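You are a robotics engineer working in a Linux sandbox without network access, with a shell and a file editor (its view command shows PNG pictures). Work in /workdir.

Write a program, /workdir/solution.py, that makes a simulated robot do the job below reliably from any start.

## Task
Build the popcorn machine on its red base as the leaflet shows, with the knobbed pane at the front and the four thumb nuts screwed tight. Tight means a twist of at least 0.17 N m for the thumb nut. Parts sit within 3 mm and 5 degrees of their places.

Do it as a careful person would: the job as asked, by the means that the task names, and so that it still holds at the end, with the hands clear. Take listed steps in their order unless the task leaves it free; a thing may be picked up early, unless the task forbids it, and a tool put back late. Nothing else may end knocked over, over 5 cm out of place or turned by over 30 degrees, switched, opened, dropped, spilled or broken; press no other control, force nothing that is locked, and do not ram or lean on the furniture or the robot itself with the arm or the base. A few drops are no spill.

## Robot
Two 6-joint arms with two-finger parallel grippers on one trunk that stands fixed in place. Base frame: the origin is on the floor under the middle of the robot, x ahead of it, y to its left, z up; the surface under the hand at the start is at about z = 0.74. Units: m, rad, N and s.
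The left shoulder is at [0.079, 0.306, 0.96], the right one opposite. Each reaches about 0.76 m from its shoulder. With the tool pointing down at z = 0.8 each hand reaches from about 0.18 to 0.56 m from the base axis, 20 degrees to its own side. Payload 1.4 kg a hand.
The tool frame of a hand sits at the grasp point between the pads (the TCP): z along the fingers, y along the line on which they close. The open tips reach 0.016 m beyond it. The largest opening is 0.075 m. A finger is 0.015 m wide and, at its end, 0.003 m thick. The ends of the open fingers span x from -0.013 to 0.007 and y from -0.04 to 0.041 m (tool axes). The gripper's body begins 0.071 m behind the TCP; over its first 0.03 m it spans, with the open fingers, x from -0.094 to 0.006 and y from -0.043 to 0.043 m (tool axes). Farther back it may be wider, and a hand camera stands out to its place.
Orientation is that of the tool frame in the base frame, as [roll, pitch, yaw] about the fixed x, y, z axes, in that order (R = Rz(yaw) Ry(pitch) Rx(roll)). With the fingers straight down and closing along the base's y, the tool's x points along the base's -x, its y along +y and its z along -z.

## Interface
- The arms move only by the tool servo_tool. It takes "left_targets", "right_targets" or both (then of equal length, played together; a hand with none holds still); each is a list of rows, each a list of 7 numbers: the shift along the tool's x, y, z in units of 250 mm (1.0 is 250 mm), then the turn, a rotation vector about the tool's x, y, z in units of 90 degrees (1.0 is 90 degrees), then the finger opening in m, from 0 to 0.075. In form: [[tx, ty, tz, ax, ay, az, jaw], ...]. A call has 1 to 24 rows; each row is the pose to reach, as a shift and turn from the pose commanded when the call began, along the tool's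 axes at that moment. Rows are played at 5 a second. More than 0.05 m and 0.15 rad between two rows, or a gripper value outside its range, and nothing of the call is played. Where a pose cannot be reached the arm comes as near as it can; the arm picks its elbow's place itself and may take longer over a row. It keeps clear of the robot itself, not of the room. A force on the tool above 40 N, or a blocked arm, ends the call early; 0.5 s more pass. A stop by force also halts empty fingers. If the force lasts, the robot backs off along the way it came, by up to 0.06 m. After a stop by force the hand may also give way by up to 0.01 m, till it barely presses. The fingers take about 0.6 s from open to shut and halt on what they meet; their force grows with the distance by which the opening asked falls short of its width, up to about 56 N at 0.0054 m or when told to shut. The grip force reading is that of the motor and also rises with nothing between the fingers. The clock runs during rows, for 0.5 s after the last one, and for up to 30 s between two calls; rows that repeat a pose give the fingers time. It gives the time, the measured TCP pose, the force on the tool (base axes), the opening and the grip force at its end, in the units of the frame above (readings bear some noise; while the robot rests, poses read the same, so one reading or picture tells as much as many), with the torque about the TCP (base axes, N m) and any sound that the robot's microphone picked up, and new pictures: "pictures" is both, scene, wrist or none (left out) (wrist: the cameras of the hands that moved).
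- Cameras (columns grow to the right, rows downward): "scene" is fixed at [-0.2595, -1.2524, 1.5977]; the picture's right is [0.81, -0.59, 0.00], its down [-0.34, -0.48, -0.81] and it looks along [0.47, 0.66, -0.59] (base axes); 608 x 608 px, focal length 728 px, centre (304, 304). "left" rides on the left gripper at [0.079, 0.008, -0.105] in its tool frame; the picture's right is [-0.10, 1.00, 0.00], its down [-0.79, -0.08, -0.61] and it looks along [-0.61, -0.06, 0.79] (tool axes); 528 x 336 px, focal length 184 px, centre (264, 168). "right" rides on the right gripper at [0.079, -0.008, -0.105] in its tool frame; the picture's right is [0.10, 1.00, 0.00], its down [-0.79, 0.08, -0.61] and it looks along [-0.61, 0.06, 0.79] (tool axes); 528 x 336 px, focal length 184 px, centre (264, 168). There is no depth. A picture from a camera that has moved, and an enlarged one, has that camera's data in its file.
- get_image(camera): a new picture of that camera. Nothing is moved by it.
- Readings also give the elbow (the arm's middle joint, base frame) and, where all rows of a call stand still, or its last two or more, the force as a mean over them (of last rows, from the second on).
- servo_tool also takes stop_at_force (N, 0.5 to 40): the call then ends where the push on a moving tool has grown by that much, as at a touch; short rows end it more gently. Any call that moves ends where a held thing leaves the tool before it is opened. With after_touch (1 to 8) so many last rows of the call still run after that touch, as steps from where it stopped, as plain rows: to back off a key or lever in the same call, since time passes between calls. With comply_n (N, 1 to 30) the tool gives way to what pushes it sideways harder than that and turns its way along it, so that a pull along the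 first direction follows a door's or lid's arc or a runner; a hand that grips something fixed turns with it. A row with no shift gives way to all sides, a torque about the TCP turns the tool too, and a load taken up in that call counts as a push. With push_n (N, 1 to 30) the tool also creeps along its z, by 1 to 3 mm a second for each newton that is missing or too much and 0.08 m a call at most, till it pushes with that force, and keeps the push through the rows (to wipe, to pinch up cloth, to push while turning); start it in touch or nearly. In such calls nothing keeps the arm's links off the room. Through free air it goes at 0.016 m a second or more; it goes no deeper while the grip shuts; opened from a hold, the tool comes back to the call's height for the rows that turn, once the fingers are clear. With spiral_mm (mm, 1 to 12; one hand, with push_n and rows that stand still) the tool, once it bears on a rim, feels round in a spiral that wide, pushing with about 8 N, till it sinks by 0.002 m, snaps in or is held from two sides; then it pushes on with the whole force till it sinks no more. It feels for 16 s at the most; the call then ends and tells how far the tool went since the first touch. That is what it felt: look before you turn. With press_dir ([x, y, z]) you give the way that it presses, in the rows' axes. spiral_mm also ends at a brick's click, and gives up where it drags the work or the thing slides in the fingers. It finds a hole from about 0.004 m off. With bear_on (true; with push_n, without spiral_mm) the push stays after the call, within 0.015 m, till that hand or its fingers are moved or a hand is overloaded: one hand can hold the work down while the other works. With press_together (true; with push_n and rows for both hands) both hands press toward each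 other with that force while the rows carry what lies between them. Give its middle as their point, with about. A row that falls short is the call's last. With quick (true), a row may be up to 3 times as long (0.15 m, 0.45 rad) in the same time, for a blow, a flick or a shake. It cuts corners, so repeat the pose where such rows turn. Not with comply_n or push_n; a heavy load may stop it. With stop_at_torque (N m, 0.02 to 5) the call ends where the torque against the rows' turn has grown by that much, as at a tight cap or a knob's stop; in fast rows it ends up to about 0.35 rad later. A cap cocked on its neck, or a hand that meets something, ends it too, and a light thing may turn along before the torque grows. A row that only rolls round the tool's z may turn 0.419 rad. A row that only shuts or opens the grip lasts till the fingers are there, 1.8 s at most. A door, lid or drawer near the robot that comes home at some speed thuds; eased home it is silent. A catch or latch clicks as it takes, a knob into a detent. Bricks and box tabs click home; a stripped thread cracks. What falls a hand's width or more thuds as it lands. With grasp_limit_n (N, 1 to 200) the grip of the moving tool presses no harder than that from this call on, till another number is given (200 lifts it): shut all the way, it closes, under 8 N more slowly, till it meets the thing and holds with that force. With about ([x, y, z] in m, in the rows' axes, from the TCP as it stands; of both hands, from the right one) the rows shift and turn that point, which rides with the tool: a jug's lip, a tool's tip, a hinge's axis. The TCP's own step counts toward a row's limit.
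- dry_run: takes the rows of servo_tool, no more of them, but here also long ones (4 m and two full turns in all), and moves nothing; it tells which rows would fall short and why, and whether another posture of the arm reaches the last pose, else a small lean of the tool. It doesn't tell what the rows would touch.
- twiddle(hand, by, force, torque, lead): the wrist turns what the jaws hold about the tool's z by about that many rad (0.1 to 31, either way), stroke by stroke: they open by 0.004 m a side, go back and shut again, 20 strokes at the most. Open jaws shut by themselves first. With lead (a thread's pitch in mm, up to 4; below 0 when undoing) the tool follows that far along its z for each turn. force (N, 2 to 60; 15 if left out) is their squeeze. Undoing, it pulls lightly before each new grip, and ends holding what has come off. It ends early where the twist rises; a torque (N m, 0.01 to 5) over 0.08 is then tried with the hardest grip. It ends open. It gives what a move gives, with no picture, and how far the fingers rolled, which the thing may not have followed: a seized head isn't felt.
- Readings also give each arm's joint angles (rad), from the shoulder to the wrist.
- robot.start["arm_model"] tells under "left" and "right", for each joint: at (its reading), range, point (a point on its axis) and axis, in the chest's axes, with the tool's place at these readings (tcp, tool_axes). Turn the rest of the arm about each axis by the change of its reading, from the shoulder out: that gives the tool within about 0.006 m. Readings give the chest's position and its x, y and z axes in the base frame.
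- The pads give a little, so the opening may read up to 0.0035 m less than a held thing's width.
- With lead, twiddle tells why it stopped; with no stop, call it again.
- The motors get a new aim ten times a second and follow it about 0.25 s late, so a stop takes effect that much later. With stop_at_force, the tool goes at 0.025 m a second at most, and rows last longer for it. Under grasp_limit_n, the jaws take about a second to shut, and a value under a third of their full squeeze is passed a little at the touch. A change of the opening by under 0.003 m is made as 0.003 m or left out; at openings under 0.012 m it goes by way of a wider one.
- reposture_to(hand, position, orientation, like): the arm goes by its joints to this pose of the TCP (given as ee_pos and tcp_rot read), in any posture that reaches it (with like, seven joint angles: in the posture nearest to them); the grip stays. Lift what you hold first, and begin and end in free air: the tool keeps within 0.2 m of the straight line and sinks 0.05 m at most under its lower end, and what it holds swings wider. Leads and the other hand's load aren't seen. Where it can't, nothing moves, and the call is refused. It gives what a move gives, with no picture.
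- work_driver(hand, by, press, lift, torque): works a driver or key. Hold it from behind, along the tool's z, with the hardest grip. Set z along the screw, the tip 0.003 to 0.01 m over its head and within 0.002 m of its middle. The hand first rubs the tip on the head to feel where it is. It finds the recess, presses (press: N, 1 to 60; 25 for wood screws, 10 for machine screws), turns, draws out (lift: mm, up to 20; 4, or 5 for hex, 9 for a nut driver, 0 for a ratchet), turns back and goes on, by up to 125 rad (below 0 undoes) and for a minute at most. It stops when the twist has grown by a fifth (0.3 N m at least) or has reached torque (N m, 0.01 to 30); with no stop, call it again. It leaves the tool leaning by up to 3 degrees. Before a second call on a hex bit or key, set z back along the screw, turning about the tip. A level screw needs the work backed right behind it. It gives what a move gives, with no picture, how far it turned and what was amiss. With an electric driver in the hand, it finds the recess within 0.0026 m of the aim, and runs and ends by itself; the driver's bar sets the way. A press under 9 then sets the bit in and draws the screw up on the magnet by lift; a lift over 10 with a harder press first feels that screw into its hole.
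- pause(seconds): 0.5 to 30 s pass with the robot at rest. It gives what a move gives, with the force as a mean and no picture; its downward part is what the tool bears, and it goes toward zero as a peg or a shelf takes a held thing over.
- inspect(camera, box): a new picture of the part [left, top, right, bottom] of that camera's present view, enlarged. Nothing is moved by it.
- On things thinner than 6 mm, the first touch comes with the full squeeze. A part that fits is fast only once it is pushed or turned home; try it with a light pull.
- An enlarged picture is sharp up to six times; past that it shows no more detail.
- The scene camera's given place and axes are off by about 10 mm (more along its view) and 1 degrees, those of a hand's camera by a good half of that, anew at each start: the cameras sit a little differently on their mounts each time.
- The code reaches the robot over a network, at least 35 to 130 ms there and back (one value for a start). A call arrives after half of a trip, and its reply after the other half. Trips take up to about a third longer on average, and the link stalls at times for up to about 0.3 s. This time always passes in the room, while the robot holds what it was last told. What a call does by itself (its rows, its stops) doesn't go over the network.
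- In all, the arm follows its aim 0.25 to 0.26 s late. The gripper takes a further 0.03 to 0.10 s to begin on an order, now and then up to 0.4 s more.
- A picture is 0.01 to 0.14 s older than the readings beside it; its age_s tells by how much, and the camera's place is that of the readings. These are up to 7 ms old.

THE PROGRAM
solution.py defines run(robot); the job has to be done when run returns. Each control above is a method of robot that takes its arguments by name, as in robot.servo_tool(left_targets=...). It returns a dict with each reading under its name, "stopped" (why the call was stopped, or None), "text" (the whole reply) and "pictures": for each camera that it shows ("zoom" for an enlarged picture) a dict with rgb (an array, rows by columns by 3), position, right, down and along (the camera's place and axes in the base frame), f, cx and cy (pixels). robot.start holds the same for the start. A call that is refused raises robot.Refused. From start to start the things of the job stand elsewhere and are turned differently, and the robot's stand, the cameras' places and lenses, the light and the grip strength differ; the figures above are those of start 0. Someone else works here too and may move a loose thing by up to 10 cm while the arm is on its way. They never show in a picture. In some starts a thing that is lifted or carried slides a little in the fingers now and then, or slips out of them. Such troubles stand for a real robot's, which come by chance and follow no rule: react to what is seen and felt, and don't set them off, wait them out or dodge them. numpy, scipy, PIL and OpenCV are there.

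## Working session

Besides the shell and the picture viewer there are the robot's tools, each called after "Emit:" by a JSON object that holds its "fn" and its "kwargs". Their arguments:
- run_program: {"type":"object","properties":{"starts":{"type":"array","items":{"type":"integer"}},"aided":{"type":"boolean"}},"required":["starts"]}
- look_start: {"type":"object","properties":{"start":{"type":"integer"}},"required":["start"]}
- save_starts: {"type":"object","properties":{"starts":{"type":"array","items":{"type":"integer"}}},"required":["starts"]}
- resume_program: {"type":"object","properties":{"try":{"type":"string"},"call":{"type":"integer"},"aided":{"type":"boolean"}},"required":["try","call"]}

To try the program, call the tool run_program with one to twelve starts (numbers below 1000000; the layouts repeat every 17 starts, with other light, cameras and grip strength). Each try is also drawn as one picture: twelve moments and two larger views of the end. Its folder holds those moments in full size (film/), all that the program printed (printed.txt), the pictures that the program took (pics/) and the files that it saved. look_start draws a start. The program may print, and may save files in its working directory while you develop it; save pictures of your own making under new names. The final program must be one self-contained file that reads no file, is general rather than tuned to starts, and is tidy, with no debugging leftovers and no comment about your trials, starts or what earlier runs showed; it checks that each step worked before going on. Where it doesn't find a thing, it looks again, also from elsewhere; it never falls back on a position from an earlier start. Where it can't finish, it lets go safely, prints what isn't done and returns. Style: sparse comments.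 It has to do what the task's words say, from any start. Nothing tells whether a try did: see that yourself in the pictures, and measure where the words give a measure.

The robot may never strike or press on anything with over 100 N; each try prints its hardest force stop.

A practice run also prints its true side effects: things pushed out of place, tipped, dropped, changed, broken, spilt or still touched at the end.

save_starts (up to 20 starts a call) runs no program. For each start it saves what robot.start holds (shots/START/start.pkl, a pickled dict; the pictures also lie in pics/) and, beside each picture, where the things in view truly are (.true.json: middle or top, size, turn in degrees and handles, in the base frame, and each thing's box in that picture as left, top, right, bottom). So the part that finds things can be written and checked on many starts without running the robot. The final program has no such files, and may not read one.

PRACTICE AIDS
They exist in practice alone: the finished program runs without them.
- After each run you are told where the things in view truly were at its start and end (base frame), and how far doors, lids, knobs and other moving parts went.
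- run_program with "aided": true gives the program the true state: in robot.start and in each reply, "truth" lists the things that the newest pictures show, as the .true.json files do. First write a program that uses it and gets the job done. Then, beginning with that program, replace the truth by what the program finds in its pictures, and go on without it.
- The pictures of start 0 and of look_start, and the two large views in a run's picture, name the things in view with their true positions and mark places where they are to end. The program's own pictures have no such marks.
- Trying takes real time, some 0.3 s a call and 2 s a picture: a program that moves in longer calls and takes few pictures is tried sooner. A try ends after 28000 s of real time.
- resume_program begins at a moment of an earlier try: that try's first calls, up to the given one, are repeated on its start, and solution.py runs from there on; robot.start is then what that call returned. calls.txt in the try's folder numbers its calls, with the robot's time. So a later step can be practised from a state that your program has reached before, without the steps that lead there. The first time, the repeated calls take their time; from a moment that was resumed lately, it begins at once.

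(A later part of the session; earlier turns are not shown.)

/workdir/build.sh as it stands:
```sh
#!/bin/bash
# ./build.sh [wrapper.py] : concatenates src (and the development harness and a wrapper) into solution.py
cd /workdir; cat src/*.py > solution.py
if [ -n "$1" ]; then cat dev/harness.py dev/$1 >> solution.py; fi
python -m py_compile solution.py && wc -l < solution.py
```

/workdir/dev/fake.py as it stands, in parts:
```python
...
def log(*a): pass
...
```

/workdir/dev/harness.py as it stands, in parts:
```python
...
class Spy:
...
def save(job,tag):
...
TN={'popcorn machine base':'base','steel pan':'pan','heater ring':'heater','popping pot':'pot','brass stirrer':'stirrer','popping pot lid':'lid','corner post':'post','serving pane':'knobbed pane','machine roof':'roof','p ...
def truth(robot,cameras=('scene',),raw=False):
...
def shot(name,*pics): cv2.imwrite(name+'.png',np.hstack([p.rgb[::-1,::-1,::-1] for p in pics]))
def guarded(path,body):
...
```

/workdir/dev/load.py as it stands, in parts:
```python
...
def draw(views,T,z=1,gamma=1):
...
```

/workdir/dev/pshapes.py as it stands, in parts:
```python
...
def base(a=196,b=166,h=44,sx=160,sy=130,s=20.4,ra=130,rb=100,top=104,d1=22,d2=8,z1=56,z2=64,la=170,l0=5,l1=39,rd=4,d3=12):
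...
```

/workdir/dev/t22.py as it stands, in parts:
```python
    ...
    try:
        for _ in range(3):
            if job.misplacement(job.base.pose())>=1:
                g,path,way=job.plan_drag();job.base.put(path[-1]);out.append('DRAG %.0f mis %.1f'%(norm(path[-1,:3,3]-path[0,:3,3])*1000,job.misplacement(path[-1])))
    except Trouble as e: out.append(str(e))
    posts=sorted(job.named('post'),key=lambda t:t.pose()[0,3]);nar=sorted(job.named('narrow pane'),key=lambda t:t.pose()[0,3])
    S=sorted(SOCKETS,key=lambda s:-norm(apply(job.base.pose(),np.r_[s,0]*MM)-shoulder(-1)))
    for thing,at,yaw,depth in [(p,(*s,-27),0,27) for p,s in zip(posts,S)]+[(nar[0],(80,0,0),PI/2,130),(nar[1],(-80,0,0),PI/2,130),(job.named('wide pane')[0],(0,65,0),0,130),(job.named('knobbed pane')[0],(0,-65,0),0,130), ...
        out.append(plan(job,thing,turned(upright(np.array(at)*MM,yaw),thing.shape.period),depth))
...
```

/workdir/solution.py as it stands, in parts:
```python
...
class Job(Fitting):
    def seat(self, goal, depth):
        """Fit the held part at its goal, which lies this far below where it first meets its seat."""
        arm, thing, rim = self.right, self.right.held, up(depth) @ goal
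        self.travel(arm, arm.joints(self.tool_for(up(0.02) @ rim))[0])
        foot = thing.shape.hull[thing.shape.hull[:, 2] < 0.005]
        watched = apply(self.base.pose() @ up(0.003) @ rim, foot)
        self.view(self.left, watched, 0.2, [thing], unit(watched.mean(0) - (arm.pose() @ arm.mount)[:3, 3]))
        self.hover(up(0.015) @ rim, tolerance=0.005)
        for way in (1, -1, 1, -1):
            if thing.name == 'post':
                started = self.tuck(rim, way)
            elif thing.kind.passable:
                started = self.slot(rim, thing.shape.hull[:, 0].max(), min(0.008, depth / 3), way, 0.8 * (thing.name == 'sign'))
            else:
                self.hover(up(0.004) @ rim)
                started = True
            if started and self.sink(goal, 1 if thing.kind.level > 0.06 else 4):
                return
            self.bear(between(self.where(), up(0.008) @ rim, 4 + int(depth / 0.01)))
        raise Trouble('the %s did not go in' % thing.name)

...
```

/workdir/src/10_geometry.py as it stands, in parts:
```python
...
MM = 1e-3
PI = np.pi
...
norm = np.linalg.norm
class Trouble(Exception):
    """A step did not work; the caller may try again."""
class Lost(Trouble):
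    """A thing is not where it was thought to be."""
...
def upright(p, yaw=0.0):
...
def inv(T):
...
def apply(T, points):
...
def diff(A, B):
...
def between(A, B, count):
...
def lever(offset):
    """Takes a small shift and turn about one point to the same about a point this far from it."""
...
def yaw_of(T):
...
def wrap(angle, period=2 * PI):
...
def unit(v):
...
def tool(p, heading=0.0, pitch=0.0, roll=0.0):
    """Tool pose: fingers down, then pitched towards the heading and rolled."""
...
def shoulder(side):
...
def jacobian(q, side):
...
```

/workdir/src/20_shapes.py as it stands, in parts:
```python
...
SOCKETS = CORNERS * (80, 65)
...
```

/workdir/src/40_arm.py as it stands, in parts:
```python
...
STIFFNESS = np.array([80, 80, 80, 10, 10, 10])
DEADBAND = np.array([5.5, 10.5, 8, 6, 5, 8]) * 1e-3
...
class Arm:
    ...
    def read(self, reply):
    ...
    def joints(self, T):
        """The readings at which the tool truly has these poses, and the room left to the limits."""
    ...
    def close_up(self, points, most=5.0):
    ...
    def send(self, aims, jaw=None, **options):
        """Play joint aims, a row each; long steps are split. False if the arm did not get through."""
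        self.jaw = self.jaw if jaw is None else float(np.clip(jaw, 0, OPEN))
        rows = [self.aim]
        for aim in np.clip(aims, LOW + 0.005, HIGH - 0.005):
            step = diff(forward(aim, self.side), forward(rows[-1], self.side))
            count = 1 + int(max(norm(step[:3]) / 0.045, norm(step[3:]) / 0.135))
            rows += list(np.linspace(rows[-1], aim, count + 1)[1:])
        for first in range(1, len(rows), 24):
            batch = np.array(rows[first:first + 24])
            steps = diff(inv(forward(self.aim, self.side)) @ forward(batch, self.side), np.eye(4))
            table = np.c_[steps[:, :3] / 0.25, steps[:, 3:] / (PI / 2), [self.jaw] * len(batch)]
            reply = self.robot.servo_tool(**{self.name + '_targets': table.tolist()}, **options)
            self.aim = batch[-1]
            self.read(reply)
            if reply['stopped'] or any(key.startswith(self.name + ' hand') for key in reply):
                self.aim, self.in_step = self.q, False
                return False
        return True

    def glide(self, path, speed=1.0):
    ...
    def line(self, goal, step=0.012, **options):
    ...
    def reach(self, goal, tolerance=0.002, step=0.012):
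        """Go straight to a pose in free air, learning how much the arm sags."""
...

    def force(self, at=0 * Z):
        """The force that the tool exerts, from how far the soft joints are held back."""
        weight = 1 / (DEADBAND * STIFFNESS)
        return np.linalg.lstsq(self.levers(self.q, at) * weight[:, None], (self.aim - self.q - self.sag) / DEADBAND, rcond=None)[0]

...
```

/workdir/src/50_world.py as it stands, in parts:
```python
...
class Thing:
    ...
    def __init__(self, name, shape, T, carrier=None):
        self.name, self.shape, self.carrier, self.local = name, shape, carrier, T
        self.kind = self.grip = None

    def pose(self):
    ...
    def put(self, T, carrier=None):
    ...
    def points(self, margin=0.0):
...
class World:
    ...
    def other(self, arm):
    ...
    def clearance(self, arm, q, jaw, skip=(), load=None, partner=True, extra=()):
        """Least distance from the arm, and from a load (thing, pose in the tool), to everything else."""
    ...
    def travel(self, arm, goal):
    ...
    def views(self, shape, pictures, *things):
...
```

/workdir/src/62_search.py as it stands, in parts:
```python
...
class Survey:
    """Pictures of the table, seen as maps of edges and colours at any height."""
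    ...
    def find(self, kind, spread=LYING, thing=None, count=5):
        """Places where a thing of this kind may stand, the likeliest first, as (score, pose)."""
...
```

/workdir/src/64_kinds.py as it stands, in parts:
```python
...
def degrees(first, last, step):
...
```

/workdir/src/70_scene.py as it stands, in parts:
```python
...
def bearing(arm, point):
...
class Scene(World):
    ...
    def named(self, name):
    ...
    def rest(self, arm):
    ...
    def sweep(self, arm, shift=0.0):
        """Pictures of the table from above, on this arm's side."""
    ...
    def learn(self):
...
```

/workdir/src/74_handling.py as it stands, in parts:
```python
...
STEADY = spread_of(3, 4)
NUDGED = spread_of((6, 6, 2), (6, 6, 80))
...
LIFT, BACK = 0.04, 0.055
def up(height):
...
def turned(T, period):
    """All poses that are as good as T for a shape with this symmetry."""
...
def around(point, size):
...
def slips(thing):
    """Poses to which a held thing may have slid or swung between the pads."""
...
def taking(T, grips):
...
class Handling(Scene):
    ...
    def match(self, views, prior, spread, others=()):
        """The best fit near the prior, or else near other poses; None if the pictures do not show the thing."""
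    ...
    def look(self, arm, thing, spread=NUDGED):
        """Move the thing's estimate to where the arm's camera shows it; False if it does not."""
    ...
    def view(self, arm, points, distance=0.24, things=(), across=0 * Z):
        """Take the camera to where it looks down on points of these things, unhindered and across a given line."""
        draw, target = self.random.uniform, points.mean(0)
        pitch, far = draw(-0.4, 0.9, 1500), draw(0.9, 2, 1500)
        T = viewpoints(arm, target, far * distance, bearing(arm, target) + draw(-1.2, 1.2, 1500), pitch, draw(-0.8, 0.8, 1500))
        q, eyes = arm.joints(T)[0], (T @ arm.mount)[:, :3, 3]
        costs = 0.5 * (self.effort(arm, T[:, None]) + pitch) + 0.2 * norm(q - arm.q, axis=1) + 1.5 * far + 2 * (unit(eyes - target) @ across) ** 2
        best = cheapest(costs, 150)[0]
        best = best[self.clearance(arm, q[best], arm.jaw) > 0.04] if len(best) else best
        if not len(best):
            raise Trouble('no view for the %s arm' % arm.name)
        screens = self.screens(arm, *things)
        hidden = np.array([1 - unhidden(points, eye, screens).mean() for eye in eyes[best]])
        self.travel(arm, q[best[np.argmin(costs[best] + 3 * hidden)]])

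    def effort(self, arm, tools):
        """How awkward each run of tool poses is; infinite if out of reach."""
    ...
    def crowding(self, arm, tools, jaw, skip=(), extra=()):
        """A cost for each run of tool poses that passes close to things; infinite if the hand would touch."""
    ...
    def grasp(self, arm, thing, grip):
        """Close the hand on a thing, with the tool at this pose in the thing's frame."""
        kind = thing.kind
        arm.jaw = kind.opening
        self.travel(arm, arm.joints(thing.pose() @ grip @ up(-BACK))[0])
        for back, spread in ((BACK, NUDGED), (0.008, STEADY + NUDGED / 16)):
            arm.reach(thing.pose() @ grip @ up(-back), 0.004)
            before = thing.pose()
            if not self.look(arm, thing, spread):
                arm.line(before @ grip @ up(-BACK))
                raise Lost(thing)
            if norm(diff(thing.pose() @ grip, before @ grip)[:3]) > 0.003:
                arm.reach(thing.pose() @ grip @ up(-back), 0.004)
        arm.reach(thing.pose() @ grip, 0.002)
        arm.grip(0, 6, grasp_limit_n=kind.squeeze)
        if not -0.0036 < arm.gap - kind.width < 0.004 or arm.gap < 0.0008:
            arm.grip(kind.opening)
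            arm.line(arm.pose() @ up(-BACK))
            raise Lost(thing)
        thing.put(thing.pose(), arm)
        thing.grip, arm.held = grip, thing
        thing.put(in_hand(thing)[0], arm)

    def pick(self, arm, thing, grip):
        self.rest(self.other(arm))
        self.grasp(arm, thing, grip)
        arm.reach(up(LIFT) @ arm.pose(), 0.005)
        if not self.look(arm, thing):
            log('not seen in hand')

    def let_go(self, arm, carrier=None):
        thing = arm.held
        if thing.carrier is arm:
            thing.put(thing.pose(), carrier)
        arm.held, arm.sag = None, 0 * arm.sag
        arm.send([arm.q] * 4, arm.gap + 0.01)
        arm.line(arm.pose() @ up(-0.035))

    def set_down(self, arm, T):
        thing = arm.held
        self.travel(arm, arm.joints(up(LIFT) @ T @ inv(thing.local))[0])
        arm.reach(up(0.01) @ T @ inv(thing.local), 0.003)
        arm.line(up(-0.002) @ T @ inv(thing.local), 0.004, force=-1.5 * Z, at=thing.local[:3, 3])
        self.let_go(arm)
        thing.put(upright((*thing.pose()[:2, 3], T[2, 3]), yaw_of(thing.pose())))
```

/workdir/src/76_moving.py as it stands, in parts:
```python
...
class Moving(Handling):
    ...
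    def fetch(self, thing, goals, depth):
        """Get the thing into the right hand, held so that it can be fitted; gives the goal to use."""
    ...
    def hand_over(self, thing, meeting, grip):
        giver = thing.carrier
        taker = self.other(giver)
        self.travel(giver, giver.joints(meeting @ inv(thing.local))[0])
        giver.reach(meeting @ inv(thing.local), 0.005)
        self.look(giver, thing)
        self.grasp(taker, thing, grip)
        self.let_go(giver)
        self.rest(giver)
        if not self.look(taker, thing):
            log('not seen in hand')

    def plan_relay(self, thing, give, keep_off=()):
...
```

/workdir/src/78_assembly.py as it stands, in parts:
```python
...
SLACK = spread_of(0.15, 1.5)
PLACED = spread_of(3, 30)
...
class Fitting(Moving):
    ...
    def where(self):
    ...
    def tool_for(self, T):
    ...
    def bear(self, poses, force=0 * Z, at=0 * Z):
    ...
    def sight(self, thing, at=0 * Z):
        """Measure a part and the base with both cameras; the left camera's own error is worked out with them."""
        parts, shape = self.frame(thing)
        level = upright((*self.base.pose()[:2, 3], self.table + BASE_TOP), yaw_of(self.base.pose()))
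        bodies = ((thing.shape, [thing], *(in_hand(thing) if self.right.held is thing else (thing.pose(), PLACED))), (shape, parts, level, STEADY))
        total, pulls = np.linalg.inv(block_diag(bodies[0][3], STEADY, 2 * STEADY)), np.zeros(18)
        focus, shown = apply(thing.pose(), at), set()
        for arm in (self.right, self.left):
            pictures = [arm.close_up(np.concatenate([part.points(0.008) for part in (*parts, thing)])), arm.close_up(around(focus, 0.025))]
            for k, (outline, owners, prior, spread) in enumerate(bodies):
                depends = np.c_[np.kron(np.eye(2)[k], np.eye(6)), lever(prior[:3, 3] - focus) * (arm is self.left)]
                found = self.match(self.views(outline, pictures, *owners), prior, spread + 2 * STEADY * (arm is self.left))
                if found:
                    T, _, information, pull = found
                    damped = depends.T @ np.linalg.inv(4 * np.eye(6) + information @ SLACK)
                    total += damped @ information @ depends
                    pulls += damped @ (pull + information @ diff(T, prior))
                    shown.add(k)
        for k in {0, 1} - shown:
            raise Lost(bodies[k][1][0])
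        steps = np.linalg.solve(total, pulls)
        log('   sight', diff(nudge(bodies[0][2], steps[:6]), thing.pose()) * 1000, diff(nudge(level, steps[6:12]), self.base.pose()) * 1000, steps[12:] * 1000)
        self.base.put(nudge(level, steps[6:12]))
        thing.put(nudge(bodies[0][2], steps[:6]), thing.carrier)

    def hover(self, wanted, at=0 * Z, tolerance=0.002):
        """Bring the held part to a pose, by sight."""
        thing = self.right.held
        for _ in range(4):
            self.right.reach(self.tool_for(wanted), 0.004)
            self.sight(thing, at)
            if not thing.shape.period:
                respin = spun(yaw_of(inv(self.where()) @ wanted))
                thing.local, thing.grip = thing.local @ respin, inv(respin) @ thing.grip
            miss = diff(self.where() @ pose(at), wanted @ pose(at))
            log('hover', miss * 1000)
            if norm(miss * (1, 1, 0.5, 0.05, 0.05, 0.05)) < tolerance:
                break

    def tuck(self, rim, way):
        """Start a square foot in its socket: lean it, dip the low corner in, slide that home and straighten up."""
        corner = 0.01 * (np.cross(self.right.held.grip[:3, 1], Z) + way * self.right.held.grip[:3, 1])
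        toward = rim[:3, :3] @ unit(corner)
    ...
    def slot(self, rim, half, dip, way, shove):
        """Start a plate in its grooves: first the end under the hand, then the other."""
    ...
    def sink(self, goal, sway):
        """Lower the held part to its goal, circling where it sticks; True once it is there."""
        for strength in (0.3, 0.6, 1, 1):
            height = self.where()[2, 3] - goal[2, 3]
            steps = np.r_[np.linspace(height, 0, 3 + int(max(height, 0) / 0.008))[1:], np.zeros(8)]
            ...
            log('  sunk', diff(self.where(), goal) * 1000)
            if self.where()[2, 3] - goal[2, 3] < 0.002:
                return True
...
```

View /workdir/tmp/x.png

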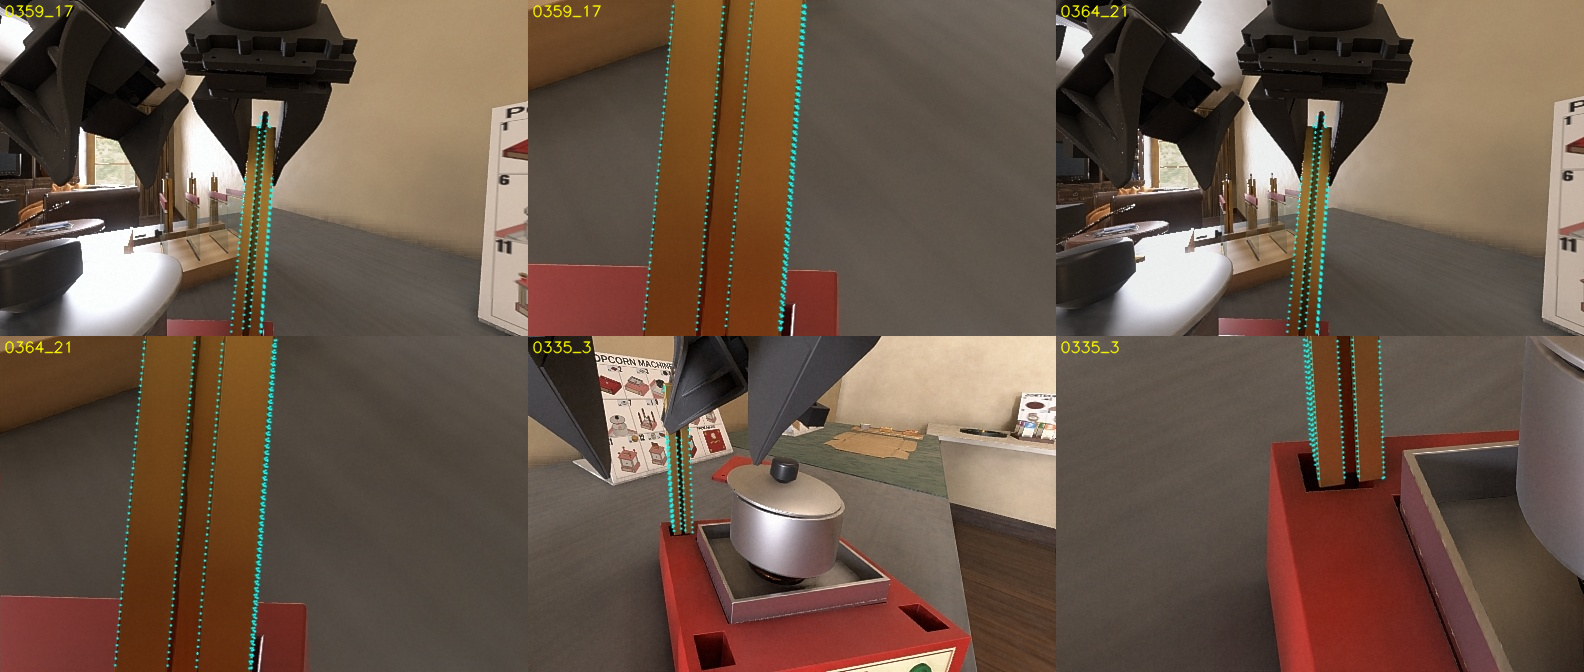

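```bash
cd /workdir && cat > dev/ed.py <<'E'
def sub(f,a,b):
    import glob
    f=glob.glob('/workdir/src/%s*'%f)[0] if '/' not in f else f
    s=open(f).read();assert s.count(a)==1,(f,a,s.count(a));open(f,'w').write(s.replace(a,b))
def cut(f,a,b,new):
    """replace from the start of a up to the start of b"""
    import glob
    f=glob.glob('/workdir/src/%s*'%f)[0] if '/' not in f else f
    s=open(f).read();assert s.count(a)==1,(f,a,s.count(a));i=s.index(a);j=s.index(b,i+1) if b else len(s);open(f,'w').write(s[:i]+new+s[j:])
E
python - <<'E'
exec(open('/workdir/dev/ed.py').read())
sub('40','''            if reply['stopped'] or any(key.startswith(self.name + ' hand') for key in reply):
                self.aim, self.in_step = self.q, False
                return False
        return True
''','''            through = not reply['stopped'] and not any(key.startswith(self.name + ' hand') for key in reply)
            if not through:
                self.aim, self.in_step = self.q, False
            if self.held and self.gap < max(self.held.kind.width - 0.007, 0.0008):
                thing, self.held, self.sag = self.held, None, 0 * self.sag
                thing.put(thing.pose())
                raise Lost(thing)
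            if not through:
                return False
        return True
''')
cut('40','        for _ in range(3):\n            if not self.line(goal, step)','    def force(','''        sag = self.sag
        for _ in range(3):
            if not self.line(goal, step):
                break
            miss = self.joints(goal)[0] - self.q
            self.sag = (self.sag + miss ** 3 / (miss ** 2 + 0.005 ** 2)).clip(-SAG, SAG)
            if norm(diff(goal, self.pose()) * (1, 1, 1, 0.2, 0.2, 0.2)) < tolerance:
                return
        if norm(diff(goal, self.pose()) * (1, 1, 1, 0.2, 0.2, 0.2)) > tolerance + 0.004:
            self.sag = sag
            raise Trouble('the %s arm is held back' % self.name)

''')
sub('40','''LASH = ''','''SAG = np.array([10, 45, 35, 80, 80, 50]) * 1e-3
LASH = ''')
cut('74','    def pick(self','    def let_go(','''    def check_hold(self, arm):
        """See how the thing lies in the hand; True if it has shifted there."""
        thing, before = arm.held, arm.held.pose()
        if not self.look(arm, thing):
            log('not seen in hand')
        return norm(diff(thing.pose(), before)[:3]) > 0.005

    def pick(self, arm, thing, grip):
        if arm.held is thing:
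            return
        self.rest(self.other(arm))
        self.grasp(arm, thing, grip)
        raised = up(LIFT) @ thing.pose()
        for _ in range(3):
            arm.reach(raised @ inv(thing.local), 0.005)
            if not self.check_hold(arm):
                break

''')
sub('74','''        arm.reach(up(0.01) @ T @ inv(thing.local), 0.003)
''','''        self.check_hold(arm)
        arm.reach(up(0.01) @ T @ inv(thing.local), 0.003)
''')
sub('74','draw(0.9, 2, 1500)','draw(0.95, 1.7, 1500) ** 2')
sub('76','''        self.rest(giver)
        if not self.look(taker, thing):
            log('not seen in hand')
''','''        self.rest(giver)
        self.check_hold(taker)
''')
sub('76','''        self.look(giver, thing)
        self.grasp''','''        self.check_hold(giver)
        self.grasp''')
sub('76','''        kind = thing.kind
        runs = taking(thing.pose(), kind.grips)
        costs = self.effort(arm, runs) + kind.costs
''','''        kind = thing.kind
        if isinstance(thing.carrier, Arm):
            apart = norm(diff(kind.grips, inv(thing.local)) * (1, 1, 1, 0.1, 0.1, 0.1), axis=1)
            return np.where((apart == apart.min()) & (arm is thing.carrier), 0, np.inf)
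        runs = taking(thing.pose(), kind.grips)
        costs = self.effort(arm, runs) + kind.costs
''')
cut('78','        focus, shown = apply','        for k in {0, 1} - shown','''        focus, shown = apply(thing.pose(), at), {}
        for arm in (self.right, self.left):
            pictures = [arm.close_up(np.concatenate([part.points(0.008) for part in (*parts, thing)])), arm.close_up(around(focus, 0.025))]
            for k, (outline, owners, prior, spread) in enumerate(bodies):
                depends = np.c_[np.kron(np.eye(2)[k], np.eye(6)), lever(prior[:3, 3] - focus) * (arm is self.left)]
                found = self.match(self.views(outline, pictures, *owners), shown.get(k, prior), spread + 2 * STEADY * (arm is self.left),
                                   slips(thing) if owners[0] is self.right.held else ())
                if found:
                    shown[k], _, information, pull = found
                    damped = depends.T @ np.linalg.inv(4 * np.eye(6) + information @ SLACK)
                    total += damped @ information @ depends
                    pulls += damped @ (pull + information @ diff(shown[k], prior))
''')
sub('78','{0, 1} - shown:','{0, 1} - set(shown):')
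sub('78','''< tolerance:
                break

    def tuck''','''< tolerance:
                return
        if norm(miss * (1, 1, 0.5, 0.05, 0.05, 0.05)) > 2 * tolerance:
            raise Trouble('the %s could not be held over its place' % thing.name)

    def tuck''')
sub('78','if self.where()[2, 3] - goal[2, 3] < 0.002:','if strength > 0.3 and self.where()[2, 3] - goal[2, 3] < 0.002:')
E
cat > src/79_screwing.py <<'E'
# ---------------------------------------------------------------- the thumb nuts

PITCH = 0.001
STUD = 0.009
TIGHT = 0.3


class Screwing(Fitting):
    def stroke(self, T, tilts):
        """The longest run of tool poses, at one of these tilts, that turns a nut at this pose clockwise."""
        nut, arm = self.base.pose() @ T, self.right
        headings = bearing(arm, nut[:3, 3]) - degrees(-150, 150, 7.5)
        tools = tool(nut[:3, 3] + 0.019 * Z, *np.meshgrid(headings, tilts))
        free = self.effort(arm, tools[:, :, None]) < 1.2
        free[free] = np.isfinite(self.crowding(arm, up(0.002) @ tools[free][:, None], 0.037, self.named('nut')))
        runs = [(j - i, -abs(tilts[k]), k, i, j) for k, row in enumerate(free)
                for i, j in np.flatnonzero(np.diff(np.r_[0, row, 0])).reshape(-1, 2)]
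        if not runs or max(runs)[0] < 5:
            raise Trouble('there is no room to turn the nut')
        k, i, j = max(runs)[2:]
        return tools[k, i:j]

    def twist(self):
        """The clockwise torque that the right hand exerts about the vertical through its grasp point."""
        arm = self.right
        lag = arm.aim - arm.q - arm.sag
        return -np.linalg.solve(jacobian(arm.q, arm.side), STIFFNESS * (lag - lag.clip(-DEADBAND, DEADBAND)))[5]
E
cat > src/80_job.py <<'E'
# ---------------------------------------------------------------- the job

class Job(Screwing):
    def watch(self, thing, T):
        """Take the left camera to where it sees the foot of a part at this pose on the base."""
        foot = thing.shape.hull[thing.shape.hull[:, 2] < 0.005]
        watched = apply(self.base.pose() @ up(0.003) @ T, foot)
        self.view(self.left, watched, 0.2, [thing], unit(watched.mean(0) - (self.right.pose() @ self.right.mount)[:3, 3]))

    def seat(self, goal, depth):
        """Fit the held part at its goal, which lies this far below where it first meets its seat."""
        arm, thing, rim = self.right, self.right.held, up(depth) @ goal
        self.rest(self.left)
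        self.travel(arm, arm.joints(self.tool_for(up(0.025) @ rim))[0])
        self.watch(thing, rim)
        self.check_hold(arm)
        self.hover(up(0.015) @ rim, tolerance=0.005)
        for way in (1, -1, 1, -1):
            if thing.name == 'post':
                started = self.tuck(rim, way)
            elif thing.kind.passable:
                started = self.slot(rim, thing.shape.hull[:, 0].max(), min(0.008, depth / 3), way, 0.8 * (thing.name == 'sign'))
            else:
                self.hover(up(0.004) @ rim)
                started = True
            if started and self.sink(goal, 1 if thing.kind.level > 0.06 else 4):
                return
            self.bear(between(self.where(), up(0.008) @ rim, 4 + int(depth / 0.01)))
        raise Trouble('the %s did not go in' % thing.name)

    def misfit(self, thing, goal):
        """How far a part on the base is from its goal; under 1 will do."""
        middle = thing.shape.hull[:, 2].max() / 2 * Z
        shift = apply(thing.local, middle) - apply(goal, middle)
        askew = wrap(yaw_of(inv(goal) @ thing.local), thing.shape.period) if thing.shape.period else 0
        return max(norm(shift) / 0.0024, abs(shift[2]) / 0.0016, norm(thing.local[:2, 2]) / 0.06, abs(askew) / 0.06)

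    def install(self, thing, goal, depth):
        goal = self.fetch(thing, turned(goal, thing.shape.period), depth)
        self.seat(goal, depth)
        self.let_go(self.right, self.base)
        self.sight(thing)
        log('PLACED', thing.name, diff(thing.local, goal) * 1000, round(self.misfit(thing, goal), 2))
        if self.misfit(thing, goal) > 1:
            raise Trouble('the %s does not sit right' % thing.name)
        thing.fitted = True
        if thing.name == 'post':
            thing.local = goal

    def back_off(self):
        for arm in (self.right, self.left):
            for _ in range(6 if arm.held else 2):
                if self.clearance(arm, arm.q, arm.gap, load=arm.held and (arm.held, arm.held.local))[0] > 0.012:
                    break
                arm.line(up(0.03) @ arm.pose() if arm.held else arm.pose() @ up(-0.03))

    def refind(self, thing):
        """Look for a thing where it was, then round about there, then all over the table."""
        if isinstance(thing.carrier, Arm):
            self.travel(thing.carrier, thing.carrier.joints(up(0.02) @ thing.carrier.pose())[0])
            return
        place, pictures = thing.pose()[:3, 3], []
        if thing.carrier is None:
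            place = np.r_[place[:2], self.table]
        arms = sorted((self.left, self.right), key=lambda arm: norm(place - shoulder(arm.side)))
        for arm in arms:
            self.rest(arm)
        for arm in arms:
            try:
                self.view(arm, around(place + 0.05 * Z, 0.03), 0.28, [thing])
            except Trouble:
                continue
            pictures.append(arm.close_up(around(place, 0.13)))
            shot('lost_%d' % Spy.n, pictures[-1])
            shown = thing.pose()[2, 3] < self.table + 0.06 or thing.carrier
            shown = shown and self.look(arm, thing, 2 * NUDGED)
            self.rest(arm)
            if shown:
                return
        for shift in (None, 0, 0.15):
            for arm in arms * (shift is not None):
                pictures += self.sweep(arm, shift)
                self.rest(arm)
            score, T = Survey(self, pictures).find(thing.kind, thing=thing)[0]
            log('refind', thing.name, round(score, 2), T is not None and diff(T, thing.pose()) * 1000)
            if score > 0.25:
                thing.put(T)
                return
        raise Trouble('the %s was not found again' % thing.name)

    def persist(self, action, *arguments):
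        """Carry a step through, getting clear and looking again whenever it fails."""
        lost = None
        for attempt in range(8):
            try:
                if attempt:
                    self.back_off()
                if lost:
                    self.refind(lost)
                    lost = None
                return action(*arguments)
            except Trouble as trouble:
                log('TROUBLE', trouble)
                lost, last = getattr(trouble, 'thing', lost), trouble
        raise last

    def steps(self):
        """The leaflet's steps: part, its place on the base (mm), its turn, and how deep it goes in (mm)."""
        yield from (('pan', (0, 0, -4), 0, 58.5), ('heater', (0, 0, -1.5), 0, 56), ('pot', (0, 0, 20.5), 0, 34),
                    ('stirrer', (0, 0, 23.5), 0, 31), ('lid', (0, 0, 64.5), 0, 4))
        self.persist(self.bring_base)
        sockets = sorted(SOCKETS, key=lambda at: -norm(apply(self.base.pose(), np.r_[at, 0] * MM) - shoulder(-1)))
        yield from (('post', (*at, -27), 0, 27) for at in sockets)
        yield from (('narrow pane', (way * sockets[0][0], 0, 0), PI / 2, 130) for way in (1, -1))
        yield from (('wide pane', (0, 65, 0), 0, 130), ('knobbed pane', (0, -65, 0), 0, 130), ('roof', (0, 0, 130), 0, 17))
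        yield from (('nut', (*at, 138), 0, 9) for at in sockets)
        yield from (('cup', (0, 36, 123), 0, 15), ('sign', (0, -10, 143), 0, 15))

    def step(self, name, at, yaw, depth):
        thing = min((thing for thing in self.named(name) if not thing.fitted), key=lambda thing: thing.pose()[0, 3])
        self.persist(self.install, thing, upright(np.array(at) * MM, yaw), depth * MM)
E
sed -i 's/        self.kind = self.grip = None/        self.kind, self.grip, self.fitted = None, None, False/' src/50_world.py
cat > dev/w_full.py <<'E'
import os
def check(job,robot,tag):
    try:
        tr=truth(robot)
        b=[t for t in tr if 'machine base' in t['name']]
        if not b: return
        B=upright(np.array(b[0]['centre']),np.radians(b[0]['yaw']))
        log('TRUTH',tag,[(TN.get(t['name'],t['name']),(apply(inv(B),np.array(t['centre']))*1000+(0,-3,2)).round().tolist(),t.get('tilt')) for t in tr if t is not b[0] and norm(np.array(t['centre'][:2])-B[:2,3])<.13])
    except Exception: log(traceback.format_exc())
def body(job,robot):
    log('START',time.strftime('%X'))
    if not job.things: job.learn();save(job,'learn')
    done=sum(t.fitted for t in job.things)
    for k,step in enumerate(job.steps()):
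        if k<done: continue
        if k==5: save(job,'drag')
        if k>=LAST: break
        log('STEP',k,step,time.strftime('%X'));job.step(*step);save(job,'%d'%k);check(job,robot,k)
    log('END',time.strftime('%X'))
E
cat > dev/go.sh <<'E'
#!/bin/bash
# dev/go.sh LAST [checkpoint]
cd /workdir; cp dev/w_full.py dev/_w.py
if [ -n "$2" ]; then P="'$2'"; else P=None; fi
echo "LAST=$1;run=guarded($P,body)" >> dev/_w.py; ./build.sh _w.py
E
chmod +x dev/go.sh; dev/go.sh 14; (time python dev/t22.py 0 7 16) 2>&1 | cut -c1-170 | tail -60
```

```text
2068
0 pan d:1.2 heat d:0.9 pot d:1.3 stir d:0.8 lid d:1.0 DRAG 75 mis 0.3 post d:1.0 post d:1.1 post d:1.4 post rl:1.2 narr d:1.0 narr d:1.4 wide d:1.5 knob d:1.4 roof rr:2.4
7 pan d:1.4 heat d:1.1 pot d:1.2 stir d:0.9 lid d:1.2 DRAG 327 mis 0.8 post rl:1.2 post rl:1.1 post rl:1.2 post rl:1.2 narr d:1.6 narr p1:2.8 wide p2:4.6 knob p2:3.9 roof
16 pan d:1.1 heat d:1.0 pot d:inf stir d:0.8 lid d:1.2 DRAG 424 mis 0.9 post rl:1.1 post rl:1.1 post rl:1.1 post rl:1.2 narr p1:3.1 narr p1:3.1 wide p2:4.2 knob p2:3.9 ro

real	0m29.719s
user	0m33.944s
sys	0m1.573s
```

Emit:
{"fn": "run_program", "kwargs": {"starts": [0,3], "aided": true}}

```text
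start 0: the program ran to its end; ended at 447 s after 298 calls; force stops 0; side effects: pm lid is still touched; picture: runs/026_start0/film.png
truly, at the start (base frame, m): popcorn machine base middle [0.471, -0.227, 0.792], turned -89.0 degrees; steel pan middle [0.291, -0.678, 0.75], turned 122.0 degrees; heater ring middle [0.269, -0.346, 0.751], turned -139.0 degrees; popping pot middle [0.661, -0.219, 0.764], turned -75.0 degrees; brass stirrer middle [0.539, -0.409, 0.757], turned -62.0 degrees; popping pot lid middle [0.398, -0.419, 0.755], turned -101.0 degrees; corner post middle [0.34, 0.155, 0.833], turned -90.0 degrees; corner post middle [0.4, 0.155, 0.833], turned -90.0 degrees; corner post middle [0.46, 0.155, 0.833], turned -90.0 degrees; corner post middle [0.52, 0.155, 0.833], turned -90.0 degrees; wide pane middle [0.53, 0.0, 0.809], turned -90.0 degrees; narrow pane middle [0.48, 0.0, 0.809], turned -90.0 degrees; narrow pane middle [0.43, 0.0, 0.809], turned -90.0 degrees; serving pane middle [0.374, 0.0, 0.809], turned -90.0 degrees; machine roof middle [0.492, -0.61, 0.754], turned -95.0 degrees; popcorn sign middle [0.33, 0.0, 0.784], turned -90.0 degrees
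truly, at the end (base frame, m): popcorn machine base middle [0.471, -0.227, 0.792], turned -89.0 degrees; steel pan middle [0.473, -0.228, 0.796], turned -89.0 degrees; heater ring middle [0.473, -0.227, 0.8], turned -76.0 degrees; popping pot middle [0.474, -0.227, 0.835], turned -84.0 degrees; brass stirrer middle [0.474, -0.236, 0.832], turned -90.0 degrees; popping pot lid middle [0.476, -0.23, 0.9], turned -70.0 degrees; corner post middle [0.34, 0.155, 0.833], turned -90.0 degrees; corner post middle [0.4, 0.155, 0.833], turned -90.0 degrees; corner post middle [0.46, 0.155, 0.833], turned -90.0 degrees; corner post middle [0.52, 0.155, 0.833], turned -90.0 degrees; wide pane middle [0.53, 0.0, 0.809], turned -90.0 degrees; narrow pane middle [0.48, 0.0, 0.809], turned -90.0 degrees; narrow pane middle [0.43, 0.0, 0.809], turned -90.0 degrees; serving pane middle [0.374, 0.0, 0.809], turned -90.0 degrees; machine roof middle [0.492, -0.61, 0.754], turned -95.0 degrees; popcorn sign middle [0.33, 0.0, 0.784], turned -90.0 degrees
solution.py:1874: RuntimeWarning: Mean of empty slice.
  self.view(self.left, watched, 0.2, [thing], unit(watched.mean(0) - (self.right.pose() @ self.right.mount)[:3, 3]))
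  ret = um.true_divide(
solution.py:1381: RuntimeWarning: Mean of empty slice.
  draw, target = self.random.uniform, points.mean(0)

start 3: the program ran to its end; ended at 427 s after 283 calls; force stops 0; side effects: pm lid is still touched; picture: runs/026_start3/film.png
truly, at the start (base frame, m): popcorn machine base middle [0.391, -0.186, 0.792], turned -86.0 degrees; steel pan middle [0.285, -0.609, 0.75], turned -4.0 degrees; heater ring middle [0.268, -0.445, 0.751], turned -123.0 degrees; popping pot middle [0.573, -0.282, 0.764], turned -110.0 degrees; brass stirrer middle [0.234, -0.349, 0.757], turned 13.0 degrees; popping pot lid middle [0.375, -0.355, 0.755], turned -90.0 degrees; corner post middle [0.34, 0.205, 0.833], turned -90.0 degrees; corner post middle [0.4, 0.205, 0.833], turned -90.0 degrees; corner post middle [0.46, 0.205, 0.833], turned -90.0 degrees; corner post middle [0.52, 0.205, 0.833], turned -90.0 degrees; wide pane middle [0.53, 0.05, 0.809], turned -90.0 degrees; narrow pane middle [0.48, 0.05, 0.809], turned -90.0 degrees; narrow pane middle [0.43, 0.05, 0.809], turned -90.0 degrees; serving pane middle [0.374, 0.05, 0.809], turned -90.0 degrees; machine roof middle [0.502, -0.547, 0.754], turned 65.0 degrees; popcorn sign middle [0.33, 0.05, 0.784], turned -90.0 degrees
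truly, at the end (base frame, m): popcorn machine base middle [0.391, -0.186, 0.792], turned -86.0 degrees; steel pan middle [0.394, -0.187, 0.796], turned 94.0 degrees; heater ring middle [0.395, -0.186, 0.8], turned -44.0 degrees; popping pot middle [0.394, -0.187, 0.835], turned -97.0 degrees; brass stirrer middle [0.387, -0.182, 0.832], turned 149.0 degrees; popping pot lid middle [0.397, -0.187, 0.901], turned -57.0 degrees; corner post middle [0.34, 0.205, 0.833], turned -90.0 degrees; corner post middle [0.4, 0.205, 0.833], turned -90.0 degrees; corner post middle [0.46, 0.205, 0.833], turned -90.0 degrees; corner post middle [0.52, 0.205, 0.833], turned -90.0 degrees; wide pane middle [0.53, 0.05, 0.809], turned -90.0 degrees; narrow pane middle [0.48, 0.05, 0.809], turned -90.0 degrees; narrow pane middle [0.43, 0.05, 0.809], turned -90.0 degrees; serving pane middle [0.374, 0.05, 0.809], turned -90.0 degrees; machine roof middle [0.502, -0.547, 0.754], turned 65.0 degrees; popcorn sign middle [0.33, 0.05, 0.784], turned -90.0 degrees
solution.py:1874: RuntimeWarning: Mean of empty slice.
  self.view(self.left, watched, 0.2, [thing], unit(watched.mean(0) - (self.right.pose() @ self.right.mount)[:3, 3]))
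  ret = um.true_divide(
solution.py:1381: RuntimeWarning: Mean of empty slice.
  draw, target = self.random.uniform, points.mean(0)
```

```bash
cd /workdir; for r in runs/026*; do echo == $r; grep -v "   fit\|   sight" $r/log.txt | cut -c1-230 | head -70; done
```

```text
== runs/026_start0
[0] START 19:00:36
[87] CHECKPOINT learn time 111
[87] STEP 0 ('pan', (0, 0, -4), 0, 58.5) 19:02:19
[87] direct pan 1.19
[110] hover [ 1.2 -0.6  1.1 -3.8 -3.5 -5.5]
[115] hover [ 0.3  0.7  2.7  4.5 -0.4 -4.1]
[116]   sunk [-0.9  1.   3.6  3.9  8.1 -6.7]
[117]   sunk [  0.1   0.3   2.9   6.   12.  -11.6]
[118]   sunk [ 2.9 -0.4  0.5  3.2 -9.2 -3.6]
[124] PLACED pan [ 0.9 -0.7 -0.2  3.2 -2.7 -2.2] 0.46
[124] CHECKPOINT 0 time 187
[125] TRUTH 0 [('pan', [1.0, -1.0, 6.0], 0)]
[125] STEP 1 ('heater', (0, 0, -1.5), 0, 56) 19:03:19
[125] direct heater 0.81
[131] TROUBLE the heater is not where it was
[142] refind heater 0.51 [ 16.5 -85.2  -2.   -0.5  -0.5  26.5]
[142] direct heater 0.79
[160] hover [-0.8  1.6 -2.2 -0.5 -3.  -0. ]
[165] hover [-0.4 -0.4  0.4 -1.2 -2.6 -0. ]
[166]   sunk [-0.2 -0.6  1.1  3.3 -4.2 -4.1]
[167]   sunk [ 0.  -1.8  1.2 -0.6 -5.3  2.2]
[173] PLACED heater [ 0.2 -0.8  1.1 21.  -6.2 -2.8] 0.67
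[173] CHECKPOINT 1 time 266
[174] TRUTH 1 [('pan', [1.0, -1.0, 6.0], 0), ('heater', [0.0, -1.0, 10.0], 0)]
[174] STEP 2 ('pot', (0, 0, 20.5), 0, 34) 19:04:33
[174] direct pot 1.53
[202] hover [-0.2 -1.   3.6  9.9  1.2  0. ]
[207] hover [1.3 0.3 0.3 4.5 0.9 0. ]
[208]   sunk [-1.1  0.1  0.5 -3.7  8.8 -5.4]
[209]   sunk [ 0.1  0.4 -0.2 -4.9  5.6 -4.2]
[215] PLACED pot [  0.2   0.6   0.2  -1.2  -1.6 -10.3] 0.29
[215] CHECKPOINT 2 time 316
[216] TRUTH 2 [('pan', [1.0, -1.0, 6.0], 0), ('heater', [0.0, -1.0, 10.0], 0), ('pot', [0.0, -0.0, 45.0], 0)]
[216] STEP 3 ('stirrer', (0, 0, 23.5), 0, 31) 19:05:30
[216] direct stirrer 0.8
[238] hover [ 0.2 -2.   0.1  1.   7.6  8.9]
[244] hover [ 0.7 -0.9 -1.5 -0.9  0.5  0.8]
[245]   sunk [ 0.   1.7  2.2  5.1 -4.8  2.3]
[246]   sunk [ 1.   1.6  2.1  2.3 -3.4 -1.6]
[247]   sunk [ 0.7  1.5  2.1  2.6 -5.7  1.1]
[248]   sunk [ 1.   1.6  2.1 -6.2 -0.9 -3. ]
[254] hover [-1.5  2.1  1.4  3.5  1.1 -8.4]
[259] hover [  0.6  -0.3  -0.5   9.3 -17.7  69.6]
[264] hover [ -0.2   0.9  -0.8 -14.5  12.5 -69.6]
[270] hover [ 0.9  1.3  1.2  1.7 -0.8 -2.6]
[271]   sunk [ 0.1  1.1  2.   8.7 -1.4  1.8]
[272]   sunk [ 1.7  1.1  1.6  5.7 -2.3 -0.5]
[278] PLACED stirrer [  0.4   1.    1.4   6.4  -5.4 -14.2] 0.89
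[278] CHECKPOINT 3 time 414
[279] TRUTH 3 [('pan', [1.0, -1.0, 6.0], 0), ('heater', [0.0, -1.0, 10.0], 0), ('pot', [0.0, -0.0, 45.0], 0), ('stirrer', [9.0, -0.0, 42.0], 0)]
[279] STEP 4 ('lid', (0, 0, 64.5), 0, 4) 19:08:02
[279] direct lid 0.99
[291] TROUBLE no view for the left arm
[291] direct lid 0.56
[292] TROUBLE no view for the left arm
[292] direct lid 0.56
[293] TROUBLE no view for the left arm
[293] direct lid 0.56
[294] TROUBLE no view for the left arm
[294] direct lid 0.56
[295] TROUBLE no view for the left arm
[295] direct lid 0.56
[296] TROUBLE no view for the left arm
[296] direct lid 0.56
[297] TROUBLE no view for the left arm
[297] direct lid 0.56
[298] TROUBLE no view for the left arm
[298] Traceback (most recent call last):
  File "solution.py", line 2046, in run
    try: body(job,robot)
== runs/026_start3
[0] START 19:00:36
[87] CHECKPOINT learn time 115
[87] STEP 0 ('pan', (0, 0, -4), 0, 58.5) 19:02:19
[87] direct pan 1.06
[107] hover [-0.1  0.6  2.5  2.8 -1.6 -9. ]
[112] hover [-0.6 -0.1  1.  -2.2 -0.2  3.7]
[113]   sunk [ 1.1 -0.7  0.9 -0.3  4.   2.9]
[114]   sunk [ 0.8 -1.5  0.1 -6.2 -2.   1.8]
[120] PLACED pan [  0.7  -0.8   0.5  -3.6 -13.7   0.1] 0.44
[120] CHECKPOINT 0 time 184
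[121] TRUTH 0 [('pan', [1.0, -0.0, 6.0], 0)]
[121] STEP 1 ('heater', (0, 0, -1.5), 0, 56) 19:03:11
[121] direct heater 0.82
[144] hover [ 3.9  1.5 -0.9  3.7  1.6  0. ]
[149] hover [ 1.9 -1.5 -2.3 -1.8 -2.   0. ]
[154] hover [ 0.8  0.5 -0.2 -3.5  0.3  0. ]
[155]   sunk [ 0.1  0.1  0.9 -3.4 -3.6  4. ]
[156]   sunk [ 0.3  0.2  0.7 -0.7 -5.   4.3]
[162] PLACED heater [-0.4  0.5  0.9 24.8 -8.9  0.1] 0.58
[162] CHECKPOINT 1 time 237
[163] TRUTH 1 [('pan', [1.0, -0.0, 6.0], 0), ('heater', [0.0, 1.0, 10.0], 0)]
[163] STEP 2 ('pot', (0, 0, 20.5), 0, 34) 19:04:06
[163] direct pot 0.91
[185] hover [-0.2 -0.8  2.8  4.   6.8  0. ]
[191] hover [ 0.2 -0.2  0.4  2.3  0.4  0. ]
[192]   sunk [ 0.6 -0.1 -0.3  0.1  3.8 -4.3]
[193]   sunk [ 0.9 -1.3 -0.  -5.2  0.   1. ]
[199] PLACED pot [ 0.6 -0.7 -0.  -3.1 -1.8 -1.4] 0.37
[199] CHECKPOINT 2 time 284
[200] TRUTH 2 [('pan', [1.0, -0.0, 6.0], 0), ('heater', [0.0, 1.0, 10.0], 0), ('pot', [1.0, -0.0, 45.0], 0)]
[200] STEP 3 ('stirrer', (0, 0, 23.5), 0, 31) 19:04:57
[200] direct stirrer 1.11
[219] hover [3.6 0.2 2.8 5.4 3.  5. ]
[224] hover [-0.1  0.1  0.5  3.4  3.3  5.8]
[225]   sunk [ 0.2  0.2  1.7  3.6 -3.9 -4.6]
[226]   sunk [ 1.4  0.4  1.7  3.1 -3.4 -1.6]
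[232] PLACED stirrer [ 0.2  1.   1.  13.8  3.9 90.4] 1.51
[232] TROUBLE the stirrer does not sit right
[233] direct stirrer 0.73
[251] hover [ 0.6 -1.4  1.2 23.5  7.5 -3.3]
[256] hover [ 0.3 -0.6 -0.3  4.9  4.2 -1.1]
[257]   sunk [-0.2  0.1  2.  -0.8 -0.9  4.1]
[258]   sunk [ 0.6  0.3  1.6 -2.4 -5.4 -2.9]
[264] PLACED stirrer [ -0.2   1.1   1.5  13.2  16.9 -48.6] 0.91
[264] CHECKPOINT 3 time 394
[265] TRUTH 3 [('pan', [1.0, -0.0, 6.0], 0), ('heater', [0.0, 1.0, 10.0], 0), ('pot', [1.0, -0.0, 45.0], 0), ('stirrer', [-4.0, -7.0, 42.0], 0)]
[265] STEP 4 ('lid', (0, 0, 64.5), 0, 4) 19:07:28
[265] direct lid 0.96
[276] TROUBLE no view for the left arm
[276] direct lid 0.53
[277] TROUBLE no view for the left arm
[277] direct lid 0.53
[278] TROUBLE no view for the left arm
[278] direct lid 0.53
[279] TROUBLE no view for the left arm
[279] direct lid 0.53
[280] TROUBLE no view for the left arm
[280] direct lid 0.53
[281] TROUBLE no view for the left arm
[281] direct lid 0.53
[282] TROUBLE no view for the left arm
[282] direct lid 0.53
[283] TROUBLE no view for the left arm
[283] Traceback (most recent call last):
  File "solution.py", line 2046, in run
    try: body(job,robot)
         ~~~~^^^^^^^^^^^
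  File "solution.py", line 2066, in body
    log('STEP',k,step,time.strftime('%X'));job.step(*step);save(job,'%d'%k);check(job,robot,k)
                                           ~~~~~~~~^^^^^^^
```

```bash
cd /workdir
python - <<'E'
exec(open('/workdir/dev/ed.py').read())
sub('80','thing.shape.hull[thing.shape.hull[:, 2] < 0.005]','thing.shape.hull[thing.shape.hull[:, 2] < 0.006]')
sub('80',"('heater', (0, 0, -1.5), 0, 56)","('heater', (0, 0, -0.8), 0, 55)")
sub('80',"('stirrer', (0, 0, 23.5), 0, 31)","('stirrer', (0, 0, 24.6), 0, 30)")
sub('80',"if thing.shape.period else 0","if thing.shape.period and thing.name != 'stirrer' else 0")
E
cat > dev/lg.sh <<'E'
#!/bin/bash
# dev/lg.sh RUN [pattern] : short log of each start
for r in /workdir/runs/$1*; do echo == $(basename $r); grep -E "${2:-TROUBLE|PLACED|refind|!|REFUSED|Error|Trouble|END|not seen|drag plan|relay|pass|base }" $r/log.txt | grep -v "   fit" | cut -c1-${3:-170}; done
E
chmod +x dev/lg.sh; dev/go.sh 14
```

```text
2068
```

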